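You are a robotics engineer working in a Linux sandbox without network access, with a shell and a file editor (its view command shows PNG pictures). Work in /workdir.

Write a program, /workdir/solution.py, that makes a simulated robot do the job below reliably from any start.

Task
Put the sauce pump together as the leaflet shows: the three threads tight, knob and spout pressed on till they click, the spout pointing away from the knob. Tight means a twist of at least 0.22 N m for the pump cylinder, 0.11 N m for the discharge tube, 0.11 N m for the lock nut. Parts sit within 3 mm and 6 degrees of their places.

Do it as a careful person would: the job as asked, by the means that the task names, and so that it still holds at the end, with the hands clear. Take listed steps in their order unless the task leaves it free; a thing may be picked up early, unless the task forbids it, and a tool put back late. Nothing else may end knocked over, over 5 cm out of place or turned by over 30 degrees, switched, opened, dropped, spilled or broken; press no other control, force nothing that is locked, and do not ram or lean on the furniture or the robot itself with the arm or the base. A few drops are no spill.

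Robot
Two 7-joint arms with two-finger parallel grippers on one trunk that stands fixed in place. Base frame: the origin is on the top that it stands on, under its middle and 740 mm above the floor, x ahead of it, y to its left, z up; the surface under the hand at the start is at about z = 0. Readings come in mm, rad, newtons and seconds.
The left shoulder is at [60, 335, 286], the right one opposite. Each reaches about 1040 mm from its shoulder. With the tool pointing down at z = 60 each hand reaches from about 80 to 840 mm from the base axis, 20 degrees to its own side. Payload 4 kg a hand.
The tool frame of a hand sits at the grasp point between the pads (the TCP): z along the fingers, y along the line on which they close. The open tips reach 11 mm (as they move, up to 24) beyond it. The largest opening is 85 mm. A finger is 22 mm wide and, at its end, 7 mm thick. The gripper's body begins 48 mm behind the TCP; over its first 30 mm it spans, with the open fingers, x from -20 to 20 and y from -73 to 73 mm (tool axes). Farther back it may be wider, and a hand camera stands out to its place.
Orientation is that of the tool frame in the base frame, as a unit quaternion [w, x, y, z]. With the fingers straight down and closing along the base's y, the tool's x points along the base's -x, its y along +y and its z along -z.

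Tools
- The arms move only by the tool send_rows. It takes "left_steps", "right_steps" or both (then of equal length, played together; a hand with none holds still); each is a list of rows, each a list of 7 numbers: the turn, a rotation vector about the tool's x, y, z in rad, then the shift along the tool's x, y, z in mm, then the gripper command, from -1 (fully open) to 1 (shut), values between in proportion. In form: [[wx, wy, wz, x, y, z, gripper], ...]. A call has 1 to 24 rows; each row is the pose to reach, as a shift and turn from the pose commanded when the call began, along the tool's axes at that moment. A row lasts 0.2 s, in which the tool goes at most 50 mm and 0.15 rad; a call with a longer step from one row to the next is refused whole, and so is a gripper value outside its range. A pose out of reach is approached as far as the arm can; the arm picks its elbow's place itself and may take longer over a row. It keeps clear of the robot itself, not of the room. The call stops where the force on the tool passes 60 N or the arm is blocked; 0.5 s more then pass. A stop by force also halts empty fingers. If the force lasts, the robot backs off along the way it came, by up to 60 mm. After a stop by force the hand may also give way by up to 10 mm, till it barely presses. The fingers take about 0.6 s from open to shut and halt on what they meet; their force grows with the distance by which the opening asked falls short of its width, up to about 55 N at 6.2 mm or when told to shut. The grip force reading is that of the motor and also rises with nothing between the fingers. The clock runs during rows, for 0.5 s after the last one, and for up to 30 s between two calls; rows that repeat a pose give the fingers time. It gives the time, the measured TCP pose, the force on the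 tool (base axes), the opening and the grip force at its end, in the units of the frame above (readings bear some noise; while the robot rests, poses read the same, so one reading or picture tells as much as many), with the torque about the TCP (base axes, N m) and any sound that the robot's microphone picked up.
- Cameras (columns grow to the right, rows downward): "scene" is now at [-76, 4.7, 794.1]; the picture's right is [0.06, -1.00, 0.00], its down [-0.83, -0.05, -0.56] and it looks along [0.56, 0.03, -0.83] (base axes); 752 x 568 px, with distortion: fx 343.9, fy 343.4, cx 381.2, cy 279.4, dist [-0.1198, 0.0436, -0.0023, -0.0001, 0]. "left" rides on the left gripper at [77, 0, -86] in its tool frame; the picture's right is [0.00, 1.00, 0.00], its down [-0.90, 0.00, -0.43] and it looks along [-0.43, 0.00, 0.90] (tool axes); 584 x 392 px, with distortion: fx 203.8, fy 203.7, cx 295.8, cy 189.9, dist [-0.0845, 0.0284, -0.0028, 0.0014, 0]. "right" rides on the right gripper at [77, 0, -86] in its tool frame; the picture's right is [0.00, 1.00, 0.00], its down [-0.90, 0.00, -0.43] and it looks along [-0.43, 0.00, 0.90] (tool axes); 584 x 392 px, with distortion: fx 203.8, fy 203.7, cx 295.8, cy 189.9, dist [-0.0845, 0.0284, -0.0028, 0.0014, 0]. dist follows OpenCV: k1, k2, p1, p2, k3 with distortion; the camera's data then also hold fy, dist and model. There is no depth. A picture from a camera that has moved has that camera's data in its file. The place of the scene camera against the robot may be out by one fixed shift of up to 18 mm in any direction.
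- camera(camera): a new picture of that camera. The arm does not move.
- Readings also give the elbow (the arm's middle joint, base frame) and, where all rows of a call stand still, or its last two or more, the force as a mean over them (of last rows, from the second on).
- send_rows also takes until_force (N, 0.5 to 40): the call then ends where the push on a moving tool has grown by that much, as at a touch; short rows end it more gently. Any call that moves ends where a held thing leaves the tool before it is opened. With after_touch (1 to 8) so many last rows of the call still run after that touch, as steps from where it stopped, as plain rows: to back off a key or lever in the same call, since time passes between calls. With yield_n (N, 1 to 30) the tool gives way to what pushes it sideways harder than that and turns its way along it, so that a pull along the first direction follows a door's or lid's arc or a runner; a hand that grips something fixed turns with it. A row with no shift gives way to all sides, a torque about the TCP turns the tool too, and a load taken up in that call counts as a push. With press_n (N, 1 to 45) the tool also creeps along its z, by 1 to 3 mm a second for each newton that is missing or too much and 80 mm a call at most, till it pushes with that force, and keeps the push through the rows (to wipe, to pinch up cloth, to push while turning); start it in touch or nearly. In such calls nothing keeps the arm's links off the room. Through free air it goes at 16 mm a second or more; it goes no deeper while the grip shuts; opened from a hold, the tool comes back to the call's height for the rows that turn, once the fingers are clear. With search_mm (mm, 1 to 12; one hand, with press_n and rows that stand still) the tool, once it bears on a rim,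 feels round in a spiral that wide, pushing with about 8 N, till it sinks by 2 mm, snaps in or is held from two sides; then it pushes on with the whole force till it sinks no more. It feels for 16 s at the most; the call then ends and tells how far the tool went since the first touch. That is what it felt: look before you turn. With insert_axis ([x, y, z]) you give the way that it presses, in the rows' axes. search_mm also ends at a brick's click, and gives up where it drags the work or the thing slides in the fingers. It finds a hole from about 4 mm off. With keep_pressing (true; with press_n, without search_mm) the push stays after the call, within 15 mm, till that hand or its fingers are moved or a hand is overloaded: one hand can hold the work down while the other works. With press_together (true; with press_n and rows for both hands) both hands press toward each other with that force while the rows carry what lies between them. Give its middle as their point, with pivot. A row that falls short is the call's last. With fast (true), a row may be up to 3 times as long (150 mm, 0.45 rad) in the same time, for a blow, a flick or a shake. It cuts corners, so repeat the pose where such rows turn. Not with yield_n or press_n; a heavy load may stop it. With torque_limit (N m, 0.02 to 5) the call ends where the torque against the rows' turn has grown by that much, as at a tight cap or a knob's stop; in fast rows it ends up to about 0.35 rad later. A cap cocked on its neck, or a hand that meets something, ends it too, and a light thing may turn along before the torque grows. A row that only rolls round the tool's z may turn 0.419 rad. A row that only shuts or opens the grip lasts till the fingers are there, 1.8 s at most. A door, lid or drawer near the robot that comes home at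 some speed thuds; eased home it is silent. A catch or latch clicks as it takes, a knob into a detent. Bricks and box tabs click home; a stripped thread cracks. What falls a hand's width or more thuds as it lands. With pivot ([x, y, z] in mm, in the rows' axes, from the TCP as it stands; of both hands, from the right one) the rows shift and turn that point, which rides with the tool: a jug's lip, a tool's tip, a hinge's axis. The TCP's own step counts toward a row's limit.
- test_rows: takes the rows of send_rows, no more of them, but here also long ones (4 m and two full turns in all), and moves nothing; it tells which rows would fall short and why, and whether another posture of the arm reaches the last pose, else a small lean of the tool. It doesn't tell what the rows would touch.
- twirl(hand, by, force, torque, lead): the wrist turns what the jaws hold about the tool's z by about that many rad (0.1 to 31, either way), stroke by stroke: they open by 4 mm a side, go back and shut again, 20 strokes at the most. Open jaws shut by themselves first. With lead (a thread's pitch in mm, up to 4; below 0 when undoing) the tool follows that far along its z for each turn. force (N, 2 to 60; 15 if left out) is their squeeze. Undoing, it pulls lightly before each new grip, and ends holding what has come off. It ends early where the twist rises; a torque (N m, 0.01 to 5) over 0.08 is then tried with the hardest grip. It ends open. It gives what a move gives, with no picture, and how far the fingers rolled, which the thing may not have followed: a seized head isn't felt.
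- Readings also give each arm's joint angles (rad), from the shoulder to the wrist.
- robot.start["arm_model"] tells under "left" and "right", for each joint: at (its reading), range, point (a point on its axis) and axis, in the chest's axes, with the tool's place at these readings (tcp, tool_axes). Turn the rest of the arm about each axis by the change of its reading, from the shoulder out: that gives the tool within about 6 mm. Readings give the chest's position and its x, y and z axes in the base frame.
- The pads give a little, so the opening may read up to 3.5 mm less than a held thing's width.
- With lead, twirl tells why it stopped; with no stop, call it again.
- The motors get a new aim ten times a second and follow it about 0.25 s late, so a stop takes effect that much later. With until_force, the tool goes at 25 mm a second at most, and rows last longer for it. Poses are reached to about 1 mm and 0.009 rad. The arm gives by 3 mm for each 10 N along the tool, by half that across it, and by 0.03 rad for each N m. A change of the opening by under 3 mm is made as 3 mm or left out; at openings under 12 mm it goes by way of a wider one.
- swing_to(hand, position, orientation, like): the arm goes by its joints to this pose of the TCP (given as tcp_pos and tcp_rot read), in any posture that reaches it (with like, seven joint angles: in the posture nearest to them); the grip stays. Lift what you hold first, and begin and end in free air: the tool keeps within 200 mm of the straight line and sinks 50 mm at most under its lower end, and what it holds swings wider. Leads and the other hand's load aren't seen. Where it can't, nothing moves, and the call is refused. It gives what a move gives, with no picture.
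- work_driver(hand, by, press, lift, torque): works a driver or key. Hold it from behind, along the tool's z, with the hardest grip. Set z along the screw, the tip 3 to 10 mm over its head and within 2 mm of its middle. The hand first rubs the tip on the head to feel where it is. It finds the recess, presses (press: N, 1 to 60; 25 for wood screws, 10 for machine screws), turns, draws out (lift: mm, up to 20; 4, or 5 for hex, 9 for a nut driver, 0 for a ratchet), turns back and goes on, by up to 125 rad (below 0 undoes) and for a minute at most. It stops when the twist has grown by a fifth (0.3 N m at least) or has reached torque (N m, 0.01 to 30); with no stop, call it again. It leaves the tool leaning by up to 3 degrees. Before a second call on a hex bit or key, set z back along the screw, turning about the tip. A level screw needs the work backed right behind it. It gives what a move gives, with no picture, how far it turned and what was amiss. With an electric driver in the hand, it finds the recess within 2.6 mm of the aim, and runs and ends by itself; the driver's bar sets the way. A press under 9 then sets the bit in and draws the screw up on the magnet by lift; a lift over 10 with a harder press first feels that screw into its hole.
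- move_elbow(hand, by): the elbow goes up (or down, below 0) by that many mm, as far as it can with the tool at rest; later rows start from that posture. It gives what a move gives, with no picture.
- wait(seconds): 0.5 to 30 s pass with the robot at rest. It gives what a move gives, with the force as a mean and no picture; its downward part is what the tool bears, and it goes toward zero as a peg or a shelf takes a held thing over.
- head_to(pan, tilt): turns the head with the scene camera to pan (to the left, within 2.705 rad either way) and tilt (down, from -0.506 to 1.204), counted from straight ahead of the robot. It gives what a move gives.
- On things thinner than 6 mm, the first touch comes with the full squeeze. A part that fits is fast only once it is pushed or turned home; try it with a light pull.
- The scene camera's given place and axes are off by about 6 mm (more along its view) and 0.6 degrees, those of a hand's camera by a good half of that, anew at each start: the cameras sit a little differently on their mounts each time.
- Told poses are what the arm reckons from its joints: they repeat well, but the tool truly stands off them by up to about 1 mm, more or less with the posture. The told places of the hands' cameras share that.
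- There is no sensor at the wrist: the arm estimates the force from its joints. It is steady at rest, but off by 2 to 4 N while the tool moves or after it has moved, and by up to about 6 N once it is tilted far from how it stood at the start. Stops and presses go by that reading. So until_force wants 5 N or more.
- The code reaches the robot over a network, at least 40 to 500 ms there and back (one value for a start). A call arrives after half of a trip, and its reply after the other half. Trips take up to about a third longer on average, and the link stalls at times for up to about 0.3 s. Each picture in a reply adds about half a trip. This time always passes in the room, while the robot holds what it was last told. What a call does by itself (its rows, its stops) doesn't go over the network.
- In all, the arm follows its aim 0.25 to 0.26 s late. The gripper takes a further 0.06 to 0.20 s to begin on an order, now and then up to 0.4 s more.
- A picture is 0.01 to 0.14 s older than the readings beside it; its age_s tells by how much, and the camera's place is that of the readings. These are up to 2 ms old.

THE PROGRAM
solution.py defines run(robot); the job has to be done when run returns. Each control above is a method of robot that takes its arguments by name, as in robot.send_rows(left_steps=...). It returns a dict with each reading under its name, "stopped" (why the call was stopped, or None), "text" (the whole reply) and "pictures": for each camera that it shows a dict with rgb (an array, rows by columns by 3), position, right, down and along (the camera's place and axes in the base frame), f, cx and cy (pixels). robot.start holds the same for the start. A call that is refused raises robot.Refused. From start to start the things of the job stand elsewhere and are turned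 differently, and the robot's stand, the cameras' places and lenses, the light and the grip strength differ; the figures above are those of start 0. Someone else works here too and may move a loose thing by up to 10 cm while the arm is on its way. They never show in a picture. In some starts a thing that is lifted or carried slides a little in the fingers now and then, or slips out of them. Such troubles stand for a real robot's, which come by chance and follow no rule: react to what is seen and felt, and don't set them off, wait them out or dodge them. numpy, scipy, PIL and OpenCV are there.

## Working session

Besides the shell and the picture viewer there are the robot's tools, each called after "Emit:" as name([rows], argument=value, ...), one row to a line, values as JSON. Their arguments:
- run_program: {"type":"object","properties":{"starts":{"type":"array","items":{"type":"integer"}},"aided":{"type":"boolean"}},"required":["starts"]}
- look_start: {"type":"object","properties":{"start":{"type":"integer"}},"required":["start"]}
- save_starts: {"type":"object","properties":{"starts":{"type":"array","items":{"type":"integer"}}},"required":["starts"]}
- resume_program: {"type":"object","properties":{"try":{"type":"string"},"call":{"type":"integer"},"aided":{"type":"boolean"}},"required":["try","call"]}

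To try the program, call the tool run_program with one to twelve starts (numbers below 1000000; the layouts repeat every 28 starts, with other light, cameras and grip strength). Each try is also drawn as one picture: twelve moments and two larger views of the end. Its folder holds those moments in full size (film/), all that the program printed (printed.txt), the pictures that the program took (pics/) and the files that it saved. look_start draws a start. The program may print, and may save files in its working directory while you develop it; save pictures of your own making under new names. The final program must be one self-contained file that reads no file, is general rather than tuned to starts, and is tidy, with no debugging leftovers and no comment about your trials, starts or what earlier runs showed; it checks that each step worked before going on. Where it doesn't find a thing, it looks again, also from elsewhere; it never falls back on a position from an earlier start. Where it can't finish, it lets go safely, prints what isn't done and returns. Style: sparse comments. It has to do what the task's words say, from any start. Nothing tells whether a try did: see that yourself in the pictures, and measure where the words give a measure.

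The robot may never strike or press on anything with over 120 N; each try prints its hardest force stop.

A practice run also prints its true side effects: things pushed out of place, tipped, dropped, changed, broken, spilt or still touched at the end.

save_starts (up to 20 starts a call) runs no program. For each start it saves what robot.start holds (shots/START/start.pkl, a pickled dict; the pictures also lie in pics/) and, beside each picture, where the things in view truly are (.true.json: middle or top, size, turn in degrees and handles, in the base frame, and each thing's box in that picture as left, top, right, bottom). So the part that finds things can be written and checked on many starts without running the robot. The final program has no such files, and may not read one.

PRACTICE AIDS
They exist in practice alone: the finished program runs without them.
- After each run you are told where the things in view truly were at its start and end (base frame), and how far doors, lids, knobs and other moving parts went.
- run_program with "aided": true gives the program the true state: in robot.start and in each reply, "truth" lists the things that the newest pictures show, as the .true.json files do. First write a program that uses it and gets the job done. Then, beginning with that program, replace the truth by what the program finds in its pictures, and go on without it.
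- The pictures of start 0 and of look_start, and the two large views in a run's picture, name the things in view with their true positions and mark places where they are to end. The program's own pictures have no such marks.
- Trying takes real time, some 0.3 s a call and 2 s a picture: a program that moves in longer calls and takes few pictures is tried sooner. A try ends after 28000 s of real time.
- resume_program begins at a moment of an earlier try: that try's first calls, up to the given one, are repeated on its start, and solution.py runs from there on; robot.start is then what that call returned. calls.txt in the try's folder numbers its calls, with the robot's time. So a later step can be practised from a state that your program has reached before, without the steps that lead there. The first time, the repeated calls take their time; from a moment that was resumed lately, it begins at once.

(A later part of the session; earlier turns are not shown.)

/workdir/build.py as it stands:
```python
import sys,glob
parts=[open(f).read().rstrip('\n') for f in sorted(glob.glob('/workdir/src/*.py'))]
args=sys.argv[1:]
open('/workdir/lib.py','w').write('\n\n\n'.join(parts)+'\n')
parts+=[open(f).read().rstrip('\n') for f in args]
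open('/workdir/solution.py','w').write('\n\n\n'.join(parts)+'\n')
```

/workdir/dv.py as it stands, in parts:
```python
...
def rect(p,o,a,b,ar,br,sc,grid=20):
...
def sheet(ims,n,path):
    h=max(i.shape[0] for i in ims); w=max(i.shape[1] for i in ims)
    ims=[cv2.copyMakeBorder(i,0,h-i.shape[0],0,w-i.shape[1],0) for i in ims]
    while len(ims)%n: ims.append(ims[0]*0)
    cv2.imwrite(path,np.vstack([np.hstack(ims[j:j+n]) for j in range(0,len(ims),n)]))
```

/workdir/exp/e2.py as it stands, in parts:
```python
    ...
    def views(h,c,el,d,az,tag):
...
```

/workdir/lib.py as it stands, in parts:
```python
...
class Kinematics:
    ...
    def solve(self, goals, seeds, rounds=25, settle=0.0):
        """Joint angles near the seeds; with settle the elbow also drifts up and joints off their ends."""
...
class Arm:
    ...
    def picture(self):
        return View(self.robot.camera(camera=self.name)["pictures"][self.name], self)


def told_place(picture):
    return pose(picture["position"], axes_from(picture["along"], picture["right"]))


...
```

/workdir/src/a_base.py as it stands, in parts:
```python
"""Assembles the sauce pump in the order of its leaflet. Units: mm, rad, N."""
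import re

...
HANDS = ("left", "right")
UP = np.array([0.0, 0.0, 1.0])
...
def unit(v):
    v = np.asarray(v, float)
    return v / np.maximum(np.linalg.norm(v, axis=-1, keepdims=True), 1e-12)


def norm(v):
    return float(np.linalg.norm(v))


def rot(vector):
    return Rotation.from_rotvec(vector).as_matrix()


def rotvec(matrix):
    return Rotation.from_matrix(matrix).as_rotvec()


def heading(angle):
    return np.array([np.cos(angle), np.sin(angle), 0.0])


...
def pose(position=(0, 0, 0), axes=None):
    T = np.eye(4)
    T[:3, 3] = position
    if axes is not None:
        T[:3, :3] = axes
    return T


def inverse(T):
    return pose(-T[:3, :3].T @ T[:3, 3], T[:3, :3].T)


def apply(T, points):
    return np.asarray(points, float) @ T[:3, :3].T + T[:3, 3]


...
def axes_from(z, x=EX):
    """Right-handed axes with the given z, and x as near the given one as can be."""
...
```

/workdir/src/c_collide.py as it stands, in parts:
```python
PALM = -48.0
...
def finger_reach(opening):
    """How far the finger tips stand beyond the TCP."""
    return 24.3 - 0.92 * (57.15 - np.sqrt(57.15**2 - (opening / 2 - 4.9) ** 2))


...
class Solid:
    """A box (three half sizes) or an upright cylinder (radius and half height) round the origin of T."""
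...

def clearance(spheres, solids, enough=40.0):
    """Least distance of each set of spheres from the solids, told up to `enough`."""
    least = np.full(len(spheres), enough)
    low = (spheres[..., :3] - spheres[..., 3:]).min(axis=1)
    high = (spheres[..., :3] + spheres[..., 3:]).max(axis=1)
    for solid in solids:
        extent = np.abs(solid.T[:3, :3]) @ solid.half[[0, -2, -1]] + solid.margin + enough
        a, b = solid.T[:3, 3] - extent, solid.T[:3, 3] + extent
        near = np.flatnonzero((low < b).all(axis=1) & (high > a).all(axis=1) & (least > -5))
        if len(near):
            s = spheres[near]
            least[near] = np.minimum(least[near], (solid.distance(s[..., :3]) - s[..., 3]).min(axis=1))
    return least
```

View /workdir/v/a.png

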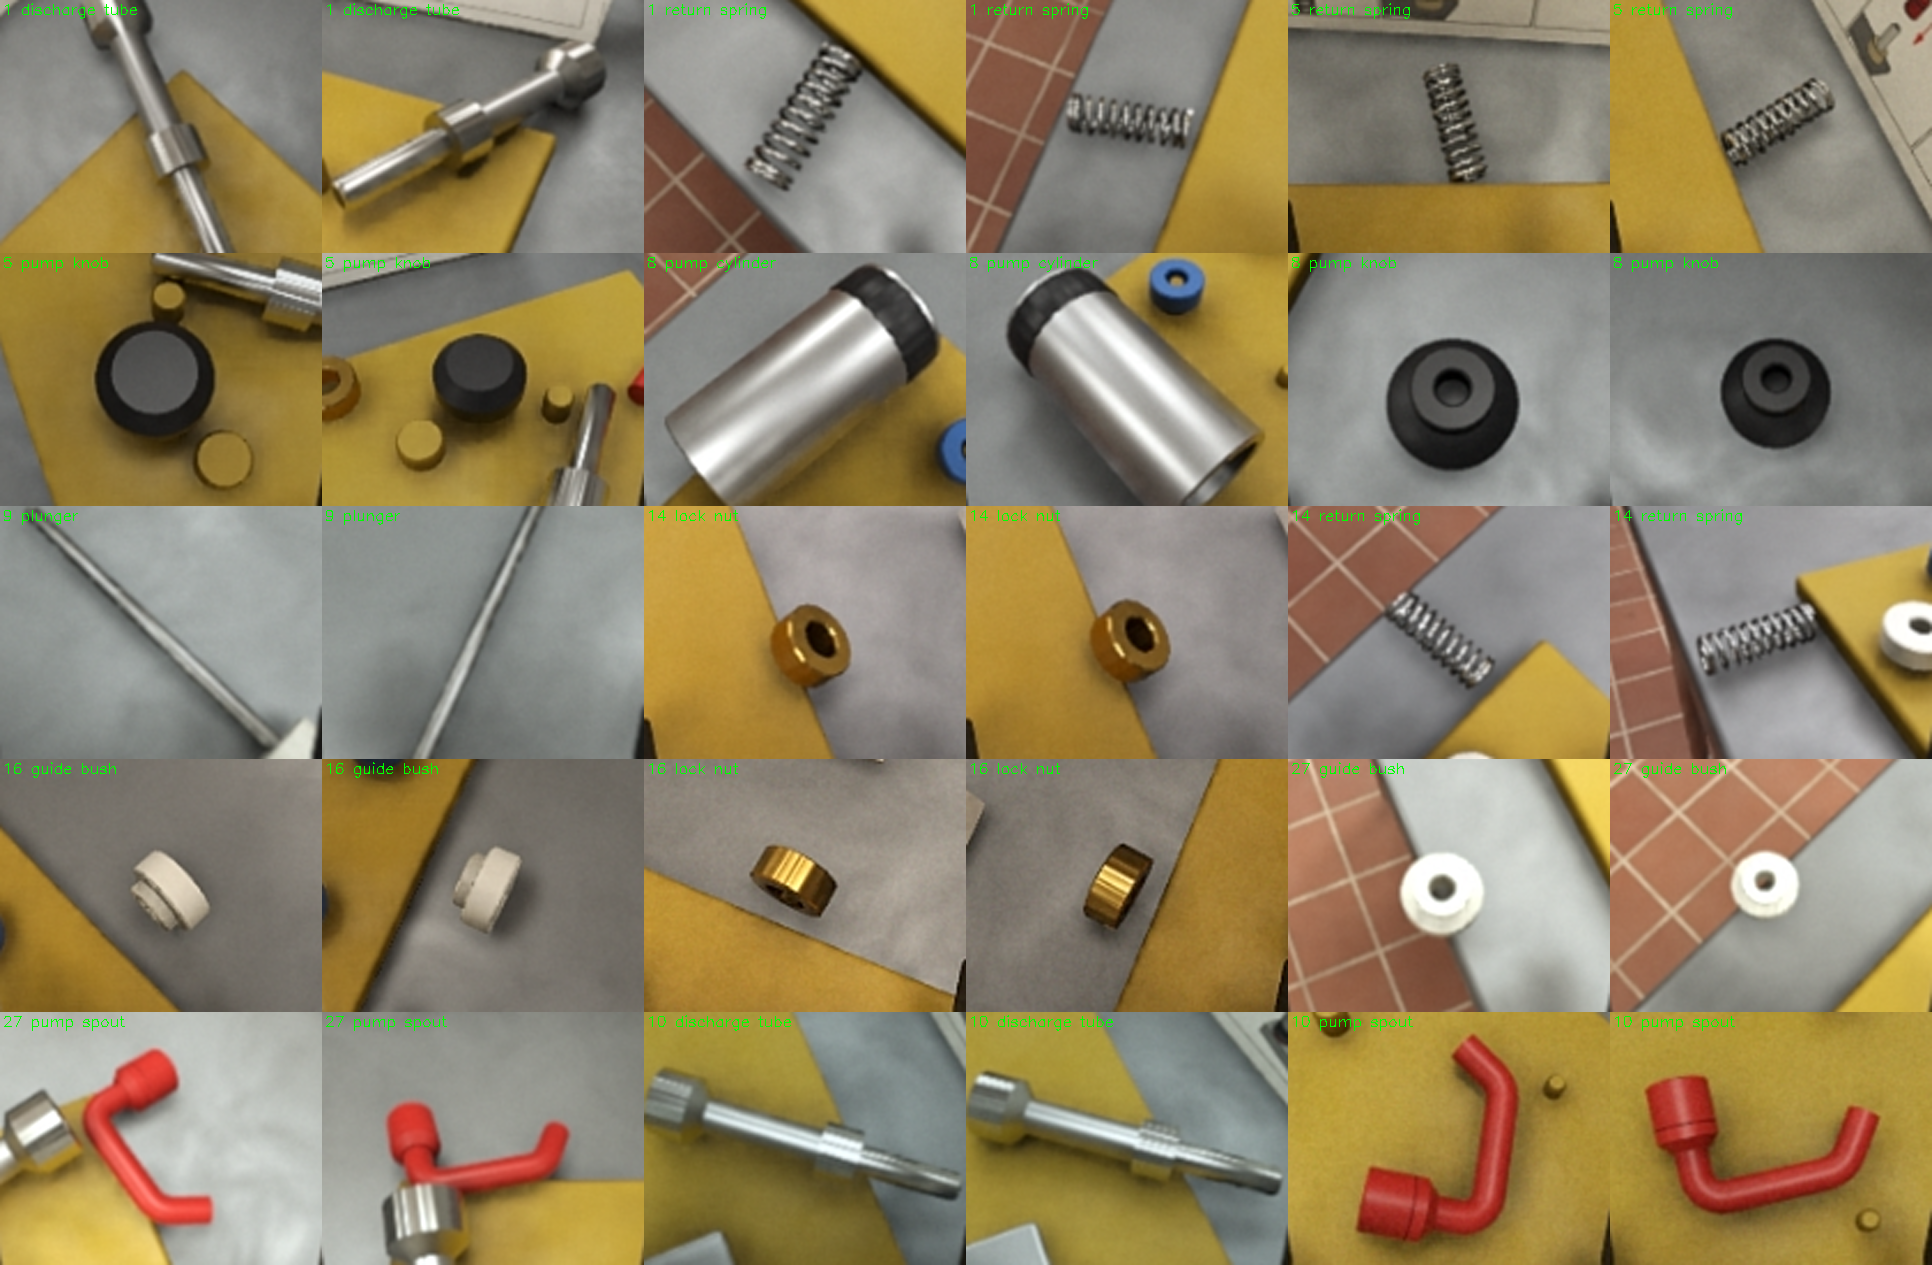

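```bash
cd /workdir; python3 - <<'E'
s=open('src/c_collide.py').read()
s=s.replace('''

def clearance(''','''
    def moved(self, T, margin=0.0):
        return Solid(T @ self.T, self.half, self.margin + margin)

    def hides(self, points, eye, grow):
        """Which of the points it hides from the eye."""
        p, e = (points - self.T[:3, 3]) @ self.T[:3, :3], (eye - self.T[:3, 3]) @ self.T[:3, :3]
        d, half = e - p + 1e-9, self.half + grow
        flat = slice(0, 3) if len(half) == 3 else slice(2, 3)
        h = half if len(half) == 3 else half[1:]
        a, b = (-h - p[:, flat]) / d[:, flat], (h - p[:, flat]) / d[:, flat]
        enter, leave = np.minimum(a, b).max(axis=1), np.maximum(a, b).min(axis=1)
        if len(half) == 2:
            dd = (d[:, :2] ** 2).sum(1)
            nearest = -(p[:, :2] * d[:, :2]).sum(1) / dd
            inside = nearest**2 - ((p[:, :2] ** 2).sum(1) - half[0] ** 2) / dd
            span = np.where(inside > 0, np.sqrt(np.abs(inside)), -1.0)
            enter, leave = np.maximum(enter, nearest - span), np.minimum(leave, nearest + span)
        return (leave > np.maximum(enter, 0)) & (enter < 1)


def bar(a, b, half_x, half_y):
    a, b = np.array(a, float), np.array(b, float)
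    return Solid(pose((a + b) / 2, axes_from(b - a)), (half_x, half_y, norm(b - a) / 2))


def hand_solids(opening):
    """The parts of the hand that stand in a camera's way, in the tool frame."""
    tip, y = finger_reach(opening), opening / 2
    solids = [bar((0, 0, PALM), (0, 0, -100), 15, 38), Solid(pose((0, 0, -200)), (39, 100))]
    for s in (-1, 1):
        solids += [bar((0, s * (y + 3.5), tip), (0, s * (y + 3.5), tip - 38), 11, 3.5),
                   bar((0, s * (y + 9), tip - 9), (0, s * (y + 9), tip - 45), 9, 4),
                   bar((0, s * (y + 9), tip - 38), (0, s * 13, -84), 20, 8),
                   bar((0, s * (y + 4), tip - 43), (0, s * (y + 32), tip - 48), 15, 8),
                   bar((0, s * (y + 23), tip - 43), (0, s * (56 + 0.08 * opening), -85), 15, 10)]
    return solids


def clearance(''')
open('src/c_collide.py','w').write(s)
E
cat > src/e_shapes.py <<'E'
class Shape:
    """A rigid thing in its own frame.

    creases: point, tangent, the normals of the two faces, 1 if convex, weight.
    limbs: points on an axis (centre, axis, radius, slope) whose outline depends on the view.
    """

    def __init__(self, creases=(), limbs=(), solids=()):
        self.creases, self.limbs = np.reshape(creases, (-1, 14)), np.reshape(limbs, (-1, 8))
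        self.solids = list(solids)

    def __add__(self, other):
        return Shape(np.vstack([self.creases, other.creases]), np.vstack([self.limbs, other.limbs]),
                     self.solids + other.solids)

    def moved(self, T):
        creases, limbs = self.creases.copy(), self.limbs.copy()
        creases[:, :3], limbs[:, :3] = apply(T, creases[:, :3]), apply(T, limbs[:, :3])
        creases[:, 3:12] = (creases[:, 3:12].reshape(-1, 3) @ T[:3, :3].T).reshape(-1, 9)
        limbs[:, 3:6] = limbs[:, 3:6] @ T[:3, :3].T
        return Shape(creases, limbs, [s.moved(T) for s in self.solids])

    def edges(self, eye):
        """Points, tangents and weights of the edges seen from the eye."""
        c = self.creases
        sight = unit(eye - c[:, :3])
        facing = np.stack([(sight * c[:, 6:9]).sum(1), (sight * c[:, 9:12]).sum(1)])
        seen = np.where(c[:, 12] > 0, facing.max(0) > 0.12, facing.min(0) > 0.2)
        weight = c[:, 13] * np.where(facing.min(0) > 0.1, 0.5, 1.0)
        centre, axis, radius, slope = self.limbs[:, :3], self.limbs[:, 3:6], self.limbs[:, 6], self.limbs[:, 7]
        ahead = ((eye - centre) * axis).sum(1)
        across = eye - centre - ahead[:, None] * axis
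        cosine = (radius + slope * ahead) / (np.linalg.norm(across, axis=1) + 1e-9)
        keep = np.abs(cosine) < 0.93
        points, tangents, weights = [c[seen, :3]], [c[seen, 3:6]], [weight[seen]]
        for side in (-1, 1):
            out = unit(across) * cosine[:, None] + side * np.cross(axis, unit(across)) * np.sqrt(
                np.clip(1 - cosine**2, 0, 1))[:, None]
            points.append((centre + out * radius[:, None])[keep])
            tangents.append(unit(axis + out * slope[:, None])[keep])
            weights.append(np.linalg.norm(np.cross(unit(eye - centre), axis), axis=1)[keep])
        points, tangents, weights = np.vstack(points), np.vstack(tangents), np.concatenate(weights)
        free = np.ones(len(points), bool)
        for solid in self.solids:
            free &= ~solid.hides(points, eye, -0.5)
        return points[free], tangents[free], weights[free]


def lathe(*profile, spacing=2.5):
    """A turned part from its outline (radius, height): bottom bore, up the outside, top bore."""
    p = np.array(profile, float)
    ways = unit(np.diff(p, axis=0))
    creases, limbs, solids = [], [], []
    for k, (r, z) in enumerate(p):
        before, after = ways[max(k - 1, 0)], ways[min(k, len(ways) - 1)]
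        plain = before @ after > 0.99
        convex = plain or before[0] * after[1] - before[1] * after[0] > 0
        for a in np.linspace(0, 2 * np.pi, max(16, int(2 * np.pi * r / spacing)), endpoint=False) if r else ():
            out = heading(a)
            creases.append([*(r * out + z * UP), *np.cross(UP, out), *(before[1] * out - before[0] * UP),
                            *(after[1] * out - after[0] * UP), convex, 2.0 if plain else 1.0 if convex else 0.6])
    for (r0, z0), (r1, z1) in zip(p, p[1:]):
        if z1 > z0:
            count = int(np.hypot(z1 - z0, r1 - r0) / spacing)
            for s in (np.arange(count) + 0.5) / max(count, 1):
                limbs.append([0, 0, z0 + s * (z1 - z0), *UP, r0 + s * (r1 - r0), (r1 - r0) / (z1 - z0)])
            cuts = np.linspace((r0, z0), (r1, z1), 2 + int(abs(r1 - r0) / 3))
            solids += [Solid(pose((0, 0, (a[1] + b[1]) / 2)), (min(a[0], b[0]), (b[1] - a[1]) / 2))
                       for a, b in zip(cuts, cuts[1:])]
    return Shape(creases, limbs, solids)


def block(centre, half, spacing=4.0):
    """A box with its upper and upright edges."""
    half, basis, creases = np.array(half, float), np.eye(3), []
    for k in range(3):
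        i, j = (k + 1) % 3, (k + 2) % 3
        for si, sj in ((1, 1), (1, -1), (-1, 1), (-1, -1)):
            n1, n2 = si * basis[i], sj * basis[j]
            count = int(2 * half[k] / spacing)
            for s in (np.arange(count) + 0.5) / max(count, 1) * 2 - 1:
                creases.append([*(centre + half * (n1 + n2 + s * basis[k])), *basis[k], *n1, *n2, 1,
                                0.4 if min(n1[2], n2[2]) < 0 else 1.0])
    return Shape(creases, (), [Solid(pose(centre), half)])


def hole(centre, radius, facing=1):
    ring = lathe((radius + 1, 0), (radius, 0)) if facing > 0 else lathe((radius, 0), (radius + 1, 0))
    return Shape(ring.creases[np.abs(np.hypot(*ring.creases[:, :2].T) - radius) < 0.1]).moved(pose(centre))


def ball(radius):
    k = np.arange(18)
    z = (k + 0.5) / 18
    axes = np.column_stack([np.sqrt(1 - z**2) * np.cos(2.4 * k), np.sqrt(1 - z**2) * np.sin(2.4 * k), z])
    return Shape((), [[0, 0, radius, *a, radius, 0] for a in axes], [Solid(pose(UP * radius), (0.7 * radius,) * 2)])


def pipe(corners, radius, spacing=2.5):
    corners, limbs, solids = np.array(corners, float), [], []
    for a, b in zip(corners, corners[1:]):
        count = max(1, int(norm(b - a) / spacing))
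        limbs += [[*(a + (b - a) * (k + 0.5) / count), *unit(b - a), radius, 0] for k in range(count)]
        solids.append(Solid(pose((a + b) / 2, axes_from(b - a)), (radius, norm(b - a) / 2)))
    end = hole((0, 0, 0), radius).moved(pose(corners[-1], axes_from(corners[-1] - corners[-2])))
    end.creases[:, 9:12], end.creases[:, 13] = unit(end.creases[:, :3] - corners[-1]), 1.0
    return Shape((), limbs, solids) + end
E
cat > src/f_vision.py <<'E'
class View:
    """A picture with its camera; a hand's picture also knows where that hand stood."""

    def __init__(self, picture, arm=None):
        self.rgb, self.arm = np.ascontiguousarray(picture["rgb"], np.uint8), arm
        self.told = told_place(picture)
        self.focal = np.array([picture["f"], picture.get("fy", picture["f"])])
        self.centre = np.array([picture["cx"], picture["cy"]])
        self.dist = np.array(picture.get("dist", np.zeros(5)), float)
        self.error = np.eye(4)
        self.blinds = []
        if arm:
            self.tool = self.told @ inverse(arm.mount)
            self.blinds = [s.moved(self.tool) for s in hand_solids(arm.width)]

    @property
    def place(self):
        return self.error @ self.told @ (self.arm.correction if self.arm else np.eye(4))

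    @property
    def eye(self):
        return self.place[:3, 3]

    def project(self, points):
        T = self.place
        p = (points - T[:3, 3]) @ T[:3, :3]
        depth = np.maximum(p[..., 2], 1e-3)
        x, y = np.clip(p[..., 0] / depth, -4, 4), np.clip(p[..., 1] / depth, -4, 4)
        k1, k2, p1, p2, k3 = self.dist
        r = x * x + y * y
        s = 1 + r * (k1 + r * (k2 + r * k3))
        return np.stack([x * s + 2 * p1 * x * y + p2 * (r + 2 * x * x),
                         y * s + p1 * (r + 2 * y * y) + 2 * p2 * x * y], -1) * self.focal + self.centre

    def sees(self, points, solids=(), border=4):
        uv, eye = self.project(points), self.eye
        seen = (uv > border).all(axis=1) & (uv < np.array(self.rgb.shape[1::-1]) - 1 - border).all(axis=1)
        if seen.any():
            middle = points[seen].mean(axis=0)
            spread = np.linalg.norm(points[seen] - middle, axis=1).max() + 2
            for grow, group in ((0.8, self.blinds), (-0.3, solids)):
                for solid in group:
                    share = np.clip((solid.T[:3, 3] - middle) @ (eye - middle) / norm(eye - middle) ** 2, 0, 1)
                    if norm(middle + share * (eye - middle) - solid.T[:3, 3]) < spread + norm(solid.half):
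                        seen &= ~solid.hides(points, eye, grow)
        return seen

    @cached_property
    def tones(self):
        """Logarithmic colours, with the colour differences stressed."""
        rgb = cv2.GaussianBlur(self.rgb.astype(np.float32), (0, 0), 0.5)
        level = np.percentile(self.rgb[::4, ::4, 1], 70)
        mix = np.array([[0.33, 0.34, 0.33], [0.7, -0.7, 0], [0.3, 0.3, -0.6]], np.float32)
        return np.log(rgb + np.float32(0.5 * level + 5)) @ mix.T

    @cached_property
    def grain(self):
        """How finely patterned the picture is round each pixel."""
        grey = self.tones[..., 0]
        fine = np.abs(grey - cv2.medianBlur(grey, 5))
        return (cv2.GaussianBlur(np.minimum(fine, 0.08), (0, 0), 2.0) * 10)[..., None]


def sample(image, uv):
    flat = uv.reshape(-1, uv.shape[-2], 2).astype(np.float32)
    values = cv2.remap(image, flat, None, cv2.INTER_LINEAR, borderMode=cv2.BORDER_REPLICATE)
    return values.reshape(uv.shape[:-1] + image.shape[2:])


class Evidence:
    """The picture edges near a shape's outline in one view."""

    def __init__(self, shape, T, view, reach, solids=(), layer="tones"):
        points, tangents, weights = shape.edges(apply(inverse(T), view.eye))
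        points, tangents = apply(T, points), tangents @ T[:3, :3].T
        seen = view.sees(points, solids) if len(points) else np.zeros(0, bool)
        self.points, tangents, self.weights = points[seen], tangents[seen], weights[seen]
        self.share = seen.mean() if len(points) else 0.0
        if not seen.any():
            return
        uv = self.uv = view.project(self.points)
        slopes = (view.project(self.points[:, None] + 0.1 * np.eye(3)) - uv[:, None]) / 0.1
        along = unit((tangents[:, :, None] * slopes).sum(1))
        across = along[:, ::-1] * (1, -1)
        self.pull = (slopes * across[:, None]).sum(2)
        reach = min(24.0, 2.0 + reach * np.median(np.linalg.norm(self.pull, axis=1)))
        ticks = np.arange(-int(reach * 2) - 2, int(reach * 2) + 3) / 2
        grid = uv[:, None, None] + np.array([-1.2, 0, 1.2])[:, None, None] * along[:, None, None]
        tones = sample(getattr(view, layer), grid + ticks[:, None] * across[:, None, None]).mean(axis=1)
        steep = np.linalg.norm(tones[:, 2:] - tones[:, :-2], axis=2)
        left, mid, right = steep[:, :-2], steep[:, 1:-1], steep[:, 2:]
        peaks = np.where((mid > left) & (mid >= right), mid, 0)
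        offsets = ticks[2:-2] + 0.25 * (left - right) / np.minimum(left - 2 * mid + right, -1e-6)
        best = np.argsort(-peaks, axis=1)[:, :6]
        peaks, self.offsets = np.take_along_axis(peaks, best, 1), np.take_along_axis(offsets, best, 1)
        self.strengths = peaks**2 / (peaks**2 + 0.035**2) * (0.7 + 0.3 * peaks / (peaks + 0.15))

    def rates(self, pivot):
        """Pixels that each point moves per mm and per rad of a motion about the pivot."""
        return np.hstack([self.pull, np.cross(self.points - pivot, self.pull)])


def motion(step, pivot):
    R = rot(step[3:])
    return pose(pivot + step[:3] - R @ pivot, R)


def agreement(found, moves, width):
    offsets, strengths, _ = found
    return strengths * np.exp(-0.5 * ((offsets - moves[..., None]) / width) ** 2)


def pooled(evidence):
    return [np.concatenate([getattr(e, key) for e in evidence]) for key in ("offsets", "strengths", "weights")]


def snap(found, J, x, pulled, widths):
    """Robust least squares: the x, in units of its prior spread, that lays the outline on the edges."""
    offsets, _, weights = found
    for width in widths:
        match = agreement(found, J @ x, width)
        total = match.sum(axis=1)
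        target = (match * offsets).sum(axis=1) / (total + 1e-9)
        w = 0.3 * weights * match.max(axis=1) / (total + 0.25) / max(width, 0.6) ** 2
        information = J.T @ (J * w[:, None]) + np.eye(len(x))
        x = np.linalg.solve(information, J.T @ (w * target) - pulled)
    return x


def scan(found, J, pulled, tries):
    """A random search for the best x, narrowing round the best ones so far."""
    offsets, strengths, weights = found
    keep = np.random.default_rng(0).permutation(len(J))[:260]
    ticks = np.arange(-26, 26.1, 0.5, dtype=np.float32)
    table = agreement((offsets[keep, None], strengths[keep, None], None), ticks, 1.0).max(axis=2)
    table = (table * weights[keep, None] / weights[keep].sum()).astype(np.float32)
    rng, best = np.random.default_rng(1), np.zeros((1, J.shape[1]))
    for spread in (0.8, 0.35, 0.15):
        x = np.vstack([best, best[rng.integers(len(best), size=tries)] + spread * rng.normal(size=(tries, J.shape[1]))])
        index = np.clip((x @ J[keep].T) * 2 + 52.5, 0, 104).astype(int)
        value = table[np.arange(len(keep)), index].sum(axis=1) - 0.006 * ((x + pulled) ** 2).sum(axis=1)
        best = x[np.argsort(-value)[:8]]
    return best[0]


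def freedom(shift, turn=0.0, axes=None):
    """Columns of the motions that a fit may make, each as large as its expected error."""
    axes = np.eye(3) if axes is None else axes
    columns = np.zeros((6, 6))
    columns[:3, :3], columns[3:, 3:] = axes * shift, axes * turn
    return columns[:, np.abs(columns).sum(axis=0) > 0]


def fit(shape, T, views, free, solids=(), pivot=None, layer="tones", tries=500):
    """Moves a shape from T till its outline lies on the edges in the views. Gives the pose and its support, 0 to 1."""
    points = np.vstack([shape.creases[:, :3], shape.limbs[:, :3]])
    pivot = apply(T, (points.min(axis=0) + points.max(axis=0)) / 2 if pivot is None else pivot)
    size = np.linalg.norm(apply(T, points) - pivot, axis=1).max()
    reach = 1.6 * np.abs(free[:3]).max() + size * np.abs(free[3:]).max()
    total, placed, support = np.zeros(free.shape[1]), T, 0.0
    for stage, widths in enumerate(((1.2, 0.9, 0.7), (1.0, 0.8, 0.6, 0.6), (0.6, 0.5, 0.5))):
        evidence = [Evidence(shape, placed, v, (reach, min(reach, 2.0), 0.5)[stage], solids, layer) for v in views]
        evidence = [e for e in evidence if len(e.points) > 7]
        if not evidence:
            return T, 0.0
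        found = pooled(evidence)
        J = np.vstack([e.rates(pivot + (free @ total)[:3]) for e in evidence]) @ free
        x = scan(found, J, total, tries) if stage == 0 and tries else np.zeros(len(total))
        x = snap(found, J, x, total, widths)
        total += x
        placed = motion(free @ total, pivot) @ T
        support = agreement(found, J @ x, 0.7).max(axis=1) @ found[2] / (found[2].sum() + 5)
    return placed, float(support)


def adjust(scenery, views, solids=()):
    """Finds the board's pose and the errors of the cameras' mounts. `scenery` holds the board's shape and pose."""
    shape, T = scenery
    arms = list({v.arm.name: v.arm for v in views}.values())
    board, mount, wobble = freedom((12, 12, 0.4), (0, 0, 0.02)), freedom(3.0, 0.007), freedom(0.35, 0.0012)
    starts = [a.correction for a in arms]
    total = np.zeros(4 + 6 * len(arms) + 6 * len(views))
    origin, placed = T[:3, 3], T
    for reach, widths in ((9, (4, 3, 2.5, 2)), (4, (2, 1.5, 1, 1)), (1.5, (1, 0.8, 0.6)), (0.5, (0.6, 0.5, 0.5))):
        evidence, rows = [], []
        for k, view in enumerate(views):
            e = Evidence(shape, placed, view, reach, solids)
            if len(e.points) > 7:
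                J, a, b = np.zeros((len(e.points), len(total))), 4 + 6 * arms.index(view.arm), 4 + 6 * (len(arms) + k)
                own = -e.rates(view.eye)
                J[:, :4], J[:, b:b + 6] = e.rates(origin) @ board, own @ wobble
                J[:, a:a + 6] = own @ np.kron(np.eye(2), view.place[:3, :3]) @ mount
                evidence.append(e)
                rows.append(J)
        found, J = pooled(evidence), np.vstack(rows)
        x = snap(found, J, np.zeros(len(total)), total, widths)
        total += x
        placed = motion(board @ total[:4], origin) @ T
        steps = total[4:].reshape(-1, 6)
        for arm, start, step in zip(arms, starts, steps):
            arm.correction = start @ motion(mount @ step, np.zeros(3))
        for view, step in zip(views, steps[len(arms):]):
            view.error = motion(wobble @ step, view.told[:3, 3])
    return placed, float(agreement(found, J @ x, 0.7).max(axis=1) @ found[2] / found[2].sum())
E
sed -i 's/^import re$/import re\nfrom functools import cached_property/; /least_squares/d' src/a_base.py
cat >> dv.py <<'E'
class FakeArm:
    def __init__(s,name,mount): s.name=name; s.mount=mount; s.correction=np.eye(4); s.width=85
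def load(path):
    D=pickle.load(open(path,'rb')); A={h:FakeArm(h,D['mount'][h]) for h in HANDS}; V=[]
    for s in D['shots']:
        A[s['hand']].width=s['width']; v=View(s['p'],A[s['hand']]); v.tag=s.get('tag','survey'); V.append(v)
    return D,A,V
def overlay(view,items,c=None,half=(60,45),sc=4,solids=(),text=''):
    if c is None: x0,y0=0,0; im=view.rgb[...,::-1]
    else:
        x,y=np.clip(np.int32(view.project(np.array(c,float))),0,[583,391]); x0,y0=x-half[0],y-half[1]
        im=cv2.copyMakeBorder(view.rgb[...,::-1],300,300,300,300,0)[y0+300:y0+300+2*half[1],x0+300:x0+300+2*half[0]]
    im=cv2.resize(im,None,fx=sc,fy=sc,interpolation=cv2.INTER_CUBIC)
    for k,(shape,T) in enumerate(items):
        p,_,_=shape.edges(apply(inverse(T),view.eye)); p=apply(T,p)
        if not len(p): continue
        for uv in view.project(p[view.sees(p,solids)]):
            cv2.circle(im,tuple(np.int32(((uv-(x0,y0)+.5)*sc-.5)*8)),9,((0,255,0),(255,0,255),(255,255,0))[k%3],-1,cv2.LINE_AA,3)
    cv2.putText(im,text,(2,13),0,.45,(255,255,255),1)
    return im
def plane(view,T,ar,br,sc,grid=10):
    P=view.place; p=dict(position=P[:3,3],right=P[:3,0],down=P[:3,1],along=P[:3,2],f=view.focal[0],fy=view.focal[1],cx=view.centre[0],cy=view.centre[1],dist=view.dist,rgb=view.rgb)
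    return rect(p,T[:3,3],T[:3,0],T[:3,1],ar,br,sc,grid)
E
python3 build.py; cat > t2.py <<'E'
from dv import *
import time
np.set_printoptions(suppress=True,precision=2,linewidth=200)
def scenery(p):
    S=block((0,p['bv'],6),(290,140,6),12)+block((0,0,12+p['bh']/2),(57,28,p['bh']/2))
    z=12+p['bh']
    S+=lathe((p['r1'],z),(p['r1'],p['h1']),(p['b1'],p['h1'])).moved(pose((p['u1'],0,0)))+lathe((p['r2'],z),(p['r2'],p['h2']),(p['b2'],p['h2'])).moved(pose((p['u2'],0,0)))
    S+=block((p['pu'],p['pv'],p['pz']-2.5),(60,28,2.5))+hole((p['pu']+p['ph1'],p['pv'],p['pz']),p['pr1'])+hole((p['pu']+p['ph2'],p['pv'],p['pz']),p['pr2'])
    S+=lathe((p['si'],p['sz']-5),(p['so'],p['sz']-5),(p['so'],p['sz']),(p['si'],p['sz'])).moved(pose((p['su'],p['sv'],0)))
    S+=lathe((p['wi'],p['wz']-5),(p['wo'],p['wz']-5),(p['wo'],p['wz']),(p['wi'],p['wz'])).moved(pose((p['wu'],p['sv'],0)))
    for v in (p['cv1'],p['cv2']): S+=lathe((p['ci'],p['cz']-10),(p['co'],p['cz']-10),(p['co'],p['cz']),(p['ci'],p['cz'])).moved(pose((p['cu'],v,0)))
    return S
P=dict(bv=-44.5,bh=12,r1=15.5,h1=38,b1=10,u1=-24,r2=10,h2=36,b2=8,u2=41,pu=204.5,pv=-134.7,pz=26,ph1=-24,ph2=41,pr1=10.5,pr2=7.5,si=17,so=22.5,sz=25,su=-130.4,sv=-104.7,wi=5,wo=12,wz=26,wu=59.6,cv1=-119.7,cv2=-54.7,cu=-258.4,ci=5,co=11.3,cz=27)
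if __name__=='__main__':
  for st in (0,1,5,8,9,10,14,16,27):
    D,A,V=load(f'runs/011_start{st}/shots.pkl'); t=time.time()
    S=scenery(P); B0=D['B']
    B0,s=fit(S,B0,V[:D['ns']],freedom((14,14,0),(0,0,.02)))
    B,s2=adjust((S,B0),V)
    bp=[x for x in D['truth'] if 'bridge' in x['name']][0]
    print(st,round(s,2),round(s2,2),apply(B,(P['pu'],P['pv'],24))-bp['centre'],np.degrees(rotvec(B[:3,:3]))[2].round(2),[(a.correction[:3,3],np.degrees(rotvec(a.correction[:3,:3]))) for a in A.values()],np.std([v.eye-(v.told@v.arm.correction)[:3,3] for v in V],0),round(time.time()-t,1))
    if st==1:
        vs=[v for v in V if v.tag=='body']
        sheet([overlay(v,[(S,B)],B[:3,3]+UP*25,(90,70),4) for v in vs]+[overlay(V[3],[(S,B)],sc=1.4),overlay(V[2],[(S,B)],apply(B,(204,-134,20)),(90,70),4)],2,'v/a.png')
E
python3 t2.py
```

```text
0 0.39 0.51 [ 0.01 -0.67  0.14] 135.13 [(array([-0.94, -0.93, -2.65]), array([ 0.52, -0.1 , -0.16])), (array([1.73, 0.77, 3.46]), array([-0.26, -0.02, -0.45]))] [0.36 0.26 0.42] 1.1
1 0.29 0.53 [-0.56  0.13 -0.5 ] 134.96 [(array([1.18, 0.68, 6.14]), array([-0.08, -0.12,  0.23])), (array([ 2.79,  4.04, -0.06]), array([-0.16,  0.25,  0.35]))] [0.28 0.33 0.26] 1.2
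5 0.42 0.55 [ 0.18  1.03 -0.54] 134.96 [(array([2.37, 0.22, 4.28]), array([0.14, 0.33, 0.03])), (array([-3.2 ,  1.55,  0.86]), array([-0.08,  0.19, -0.  ]))] [0.16 0.19 0.38] 1.2
8 0.44 0.51 [ 1.18  0.28 -0.42] 135.06 [(array([-0.69, -2.47,  1.12]), array([ 0.23, -0.05, -0.24])), (array([ 1.01, -2.85,  0.1 ]), array([ 0.7 , -0.38, -0.09]))] [0.34 0.25 0.32] 1.1
9 0.43 0.51 [-0.16 -0.32 -0.61] 135.07 [(array([-1.2 , -2.95,  1.  ]), array([-0.48, -0.26,  0.03])), (array([ 2.73,  1.35, -3.08]), array([-0.25, -0.17, -0.37]))] [0.21 0.2  0.24] 1.3
10 0.35 0.54 [ 0.21  0.46 -0.64] 134.99 [(array([ 0.79,  1.38, -3.82]), array([-0.23,  0.14,  0.12])), (array([ 2.39, -1.14, -1.8 ]), array([-0.1 , -0.2 , -0.12]))] [0.23 0.17 0.28] 1.2
14 0.33 0.53 [ 0.58 -0.92 -1.07] 135.01 [(array([ 2.8 , -0.88,  4.54]), array([ 0.13,  0.07, -0.22])), (array([-1.62, -2.94, -5.27]), array([-0.07,  0.06, -0.25]))] [0.24 0.26 0.28] 1.3
16 0.51 0.6 [ 1.39  1.19 -0.42] 134.95 [(array([ 3.21,  1.02, -0.45]), array([-0.28, -0.18, -0.11])), (array([ 0.61, -1.05,  1.52]), array([ 0.05, -0.18,  0.3 ]))] [0.23 0.18 0.19] 0.9
27 0.38 0.5 [ 1.94 -0.36 -0.78] 135.06 [(array([ 0.51, -0.93, -0.98]), array([0.28, 0.12, 0.21])), (array([ 1.41, -2.62, -1.14]), array([-0.25, -0.16, -0.09]))] [0.24 0.28 0.24] 1.2
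```

View /workdir/v/a.png

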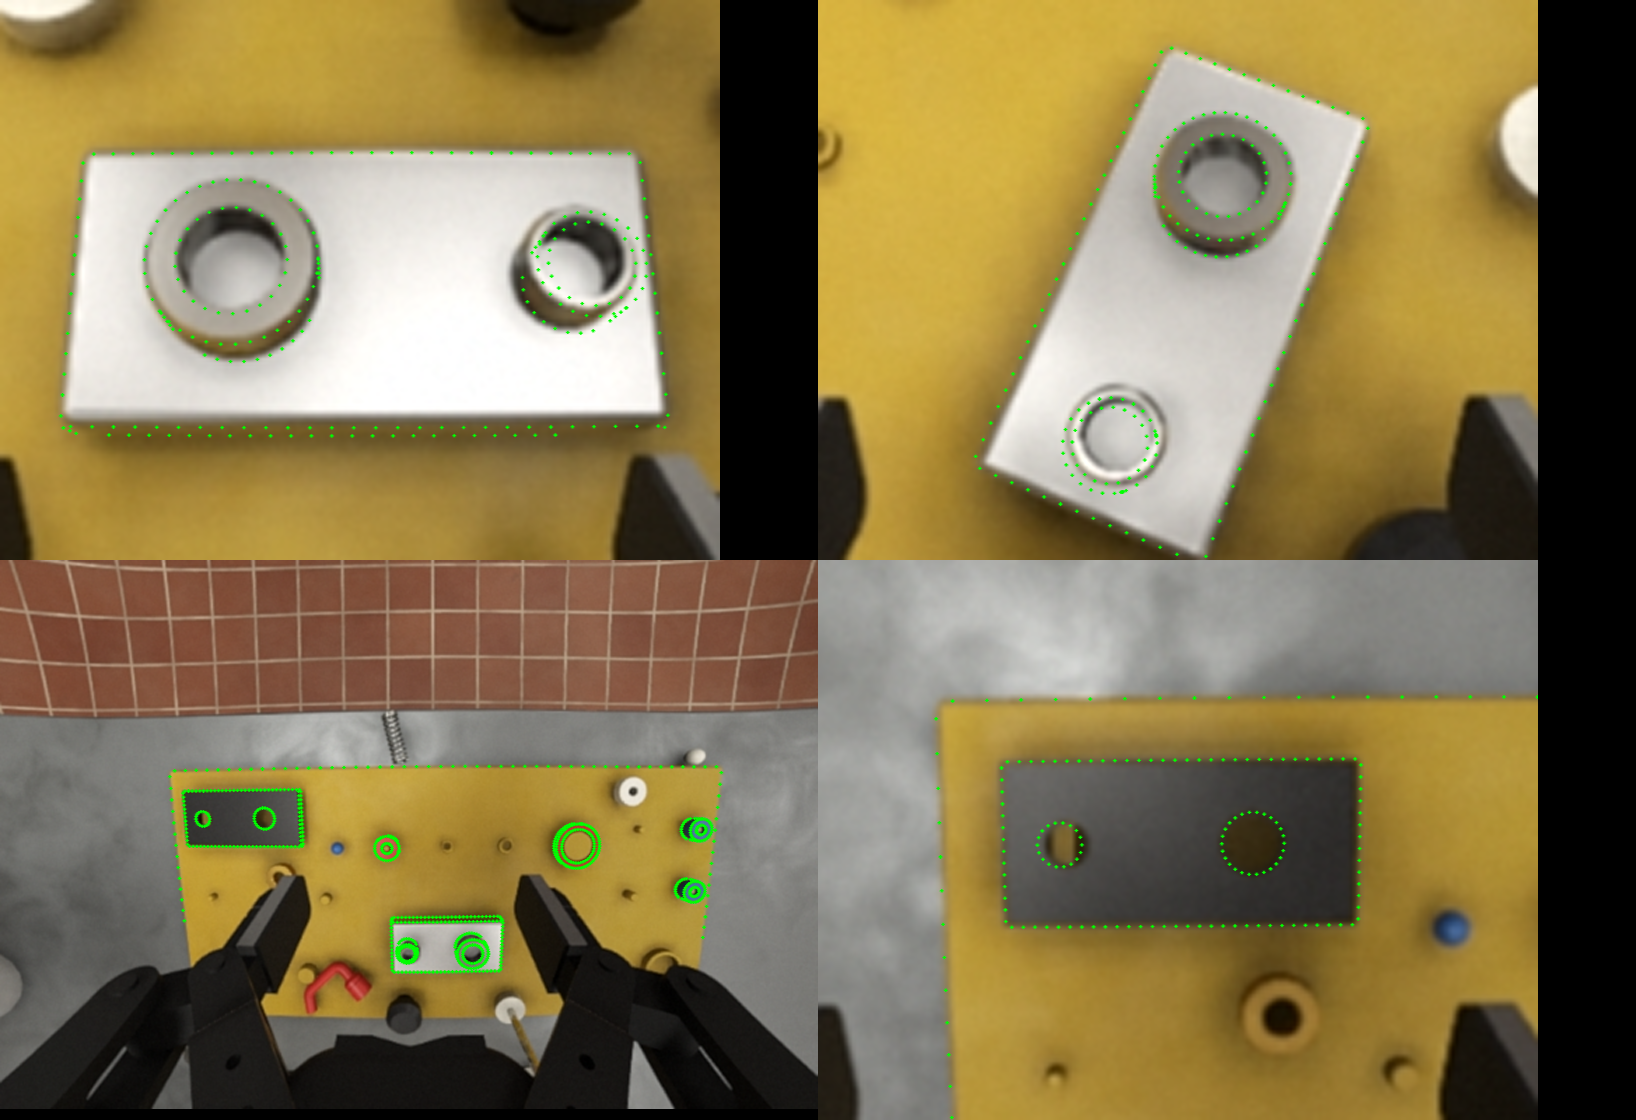

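```bash
cd /workdir && ls && wc -l src/*.py exp/*.py *.py
```

```text
build.py
dv.py
exp
lib.py
pics
runs
shots
solution.py
src
start0
t1.py
t2.py
tr.py
truths.json
up.py
v
    75 src/a_base.py
    76 src/b_kin.py
   111 src/c_collide.py
   193 src/d_arm.py
   107 src/e_shapes.py
   204 src/f_vision.py
    17 exp/e1.py
    50 exp/e2.py
    28 exp/e3.py
    67 exp/e4.py
    36 exp/explore_lib.py
     6 build.py
    47 dv.py
   776 lib.py
   776 solution.py
    11 t1.py
    24 t2.py
    21 tr.py
     6 up.py
  2631 total
```

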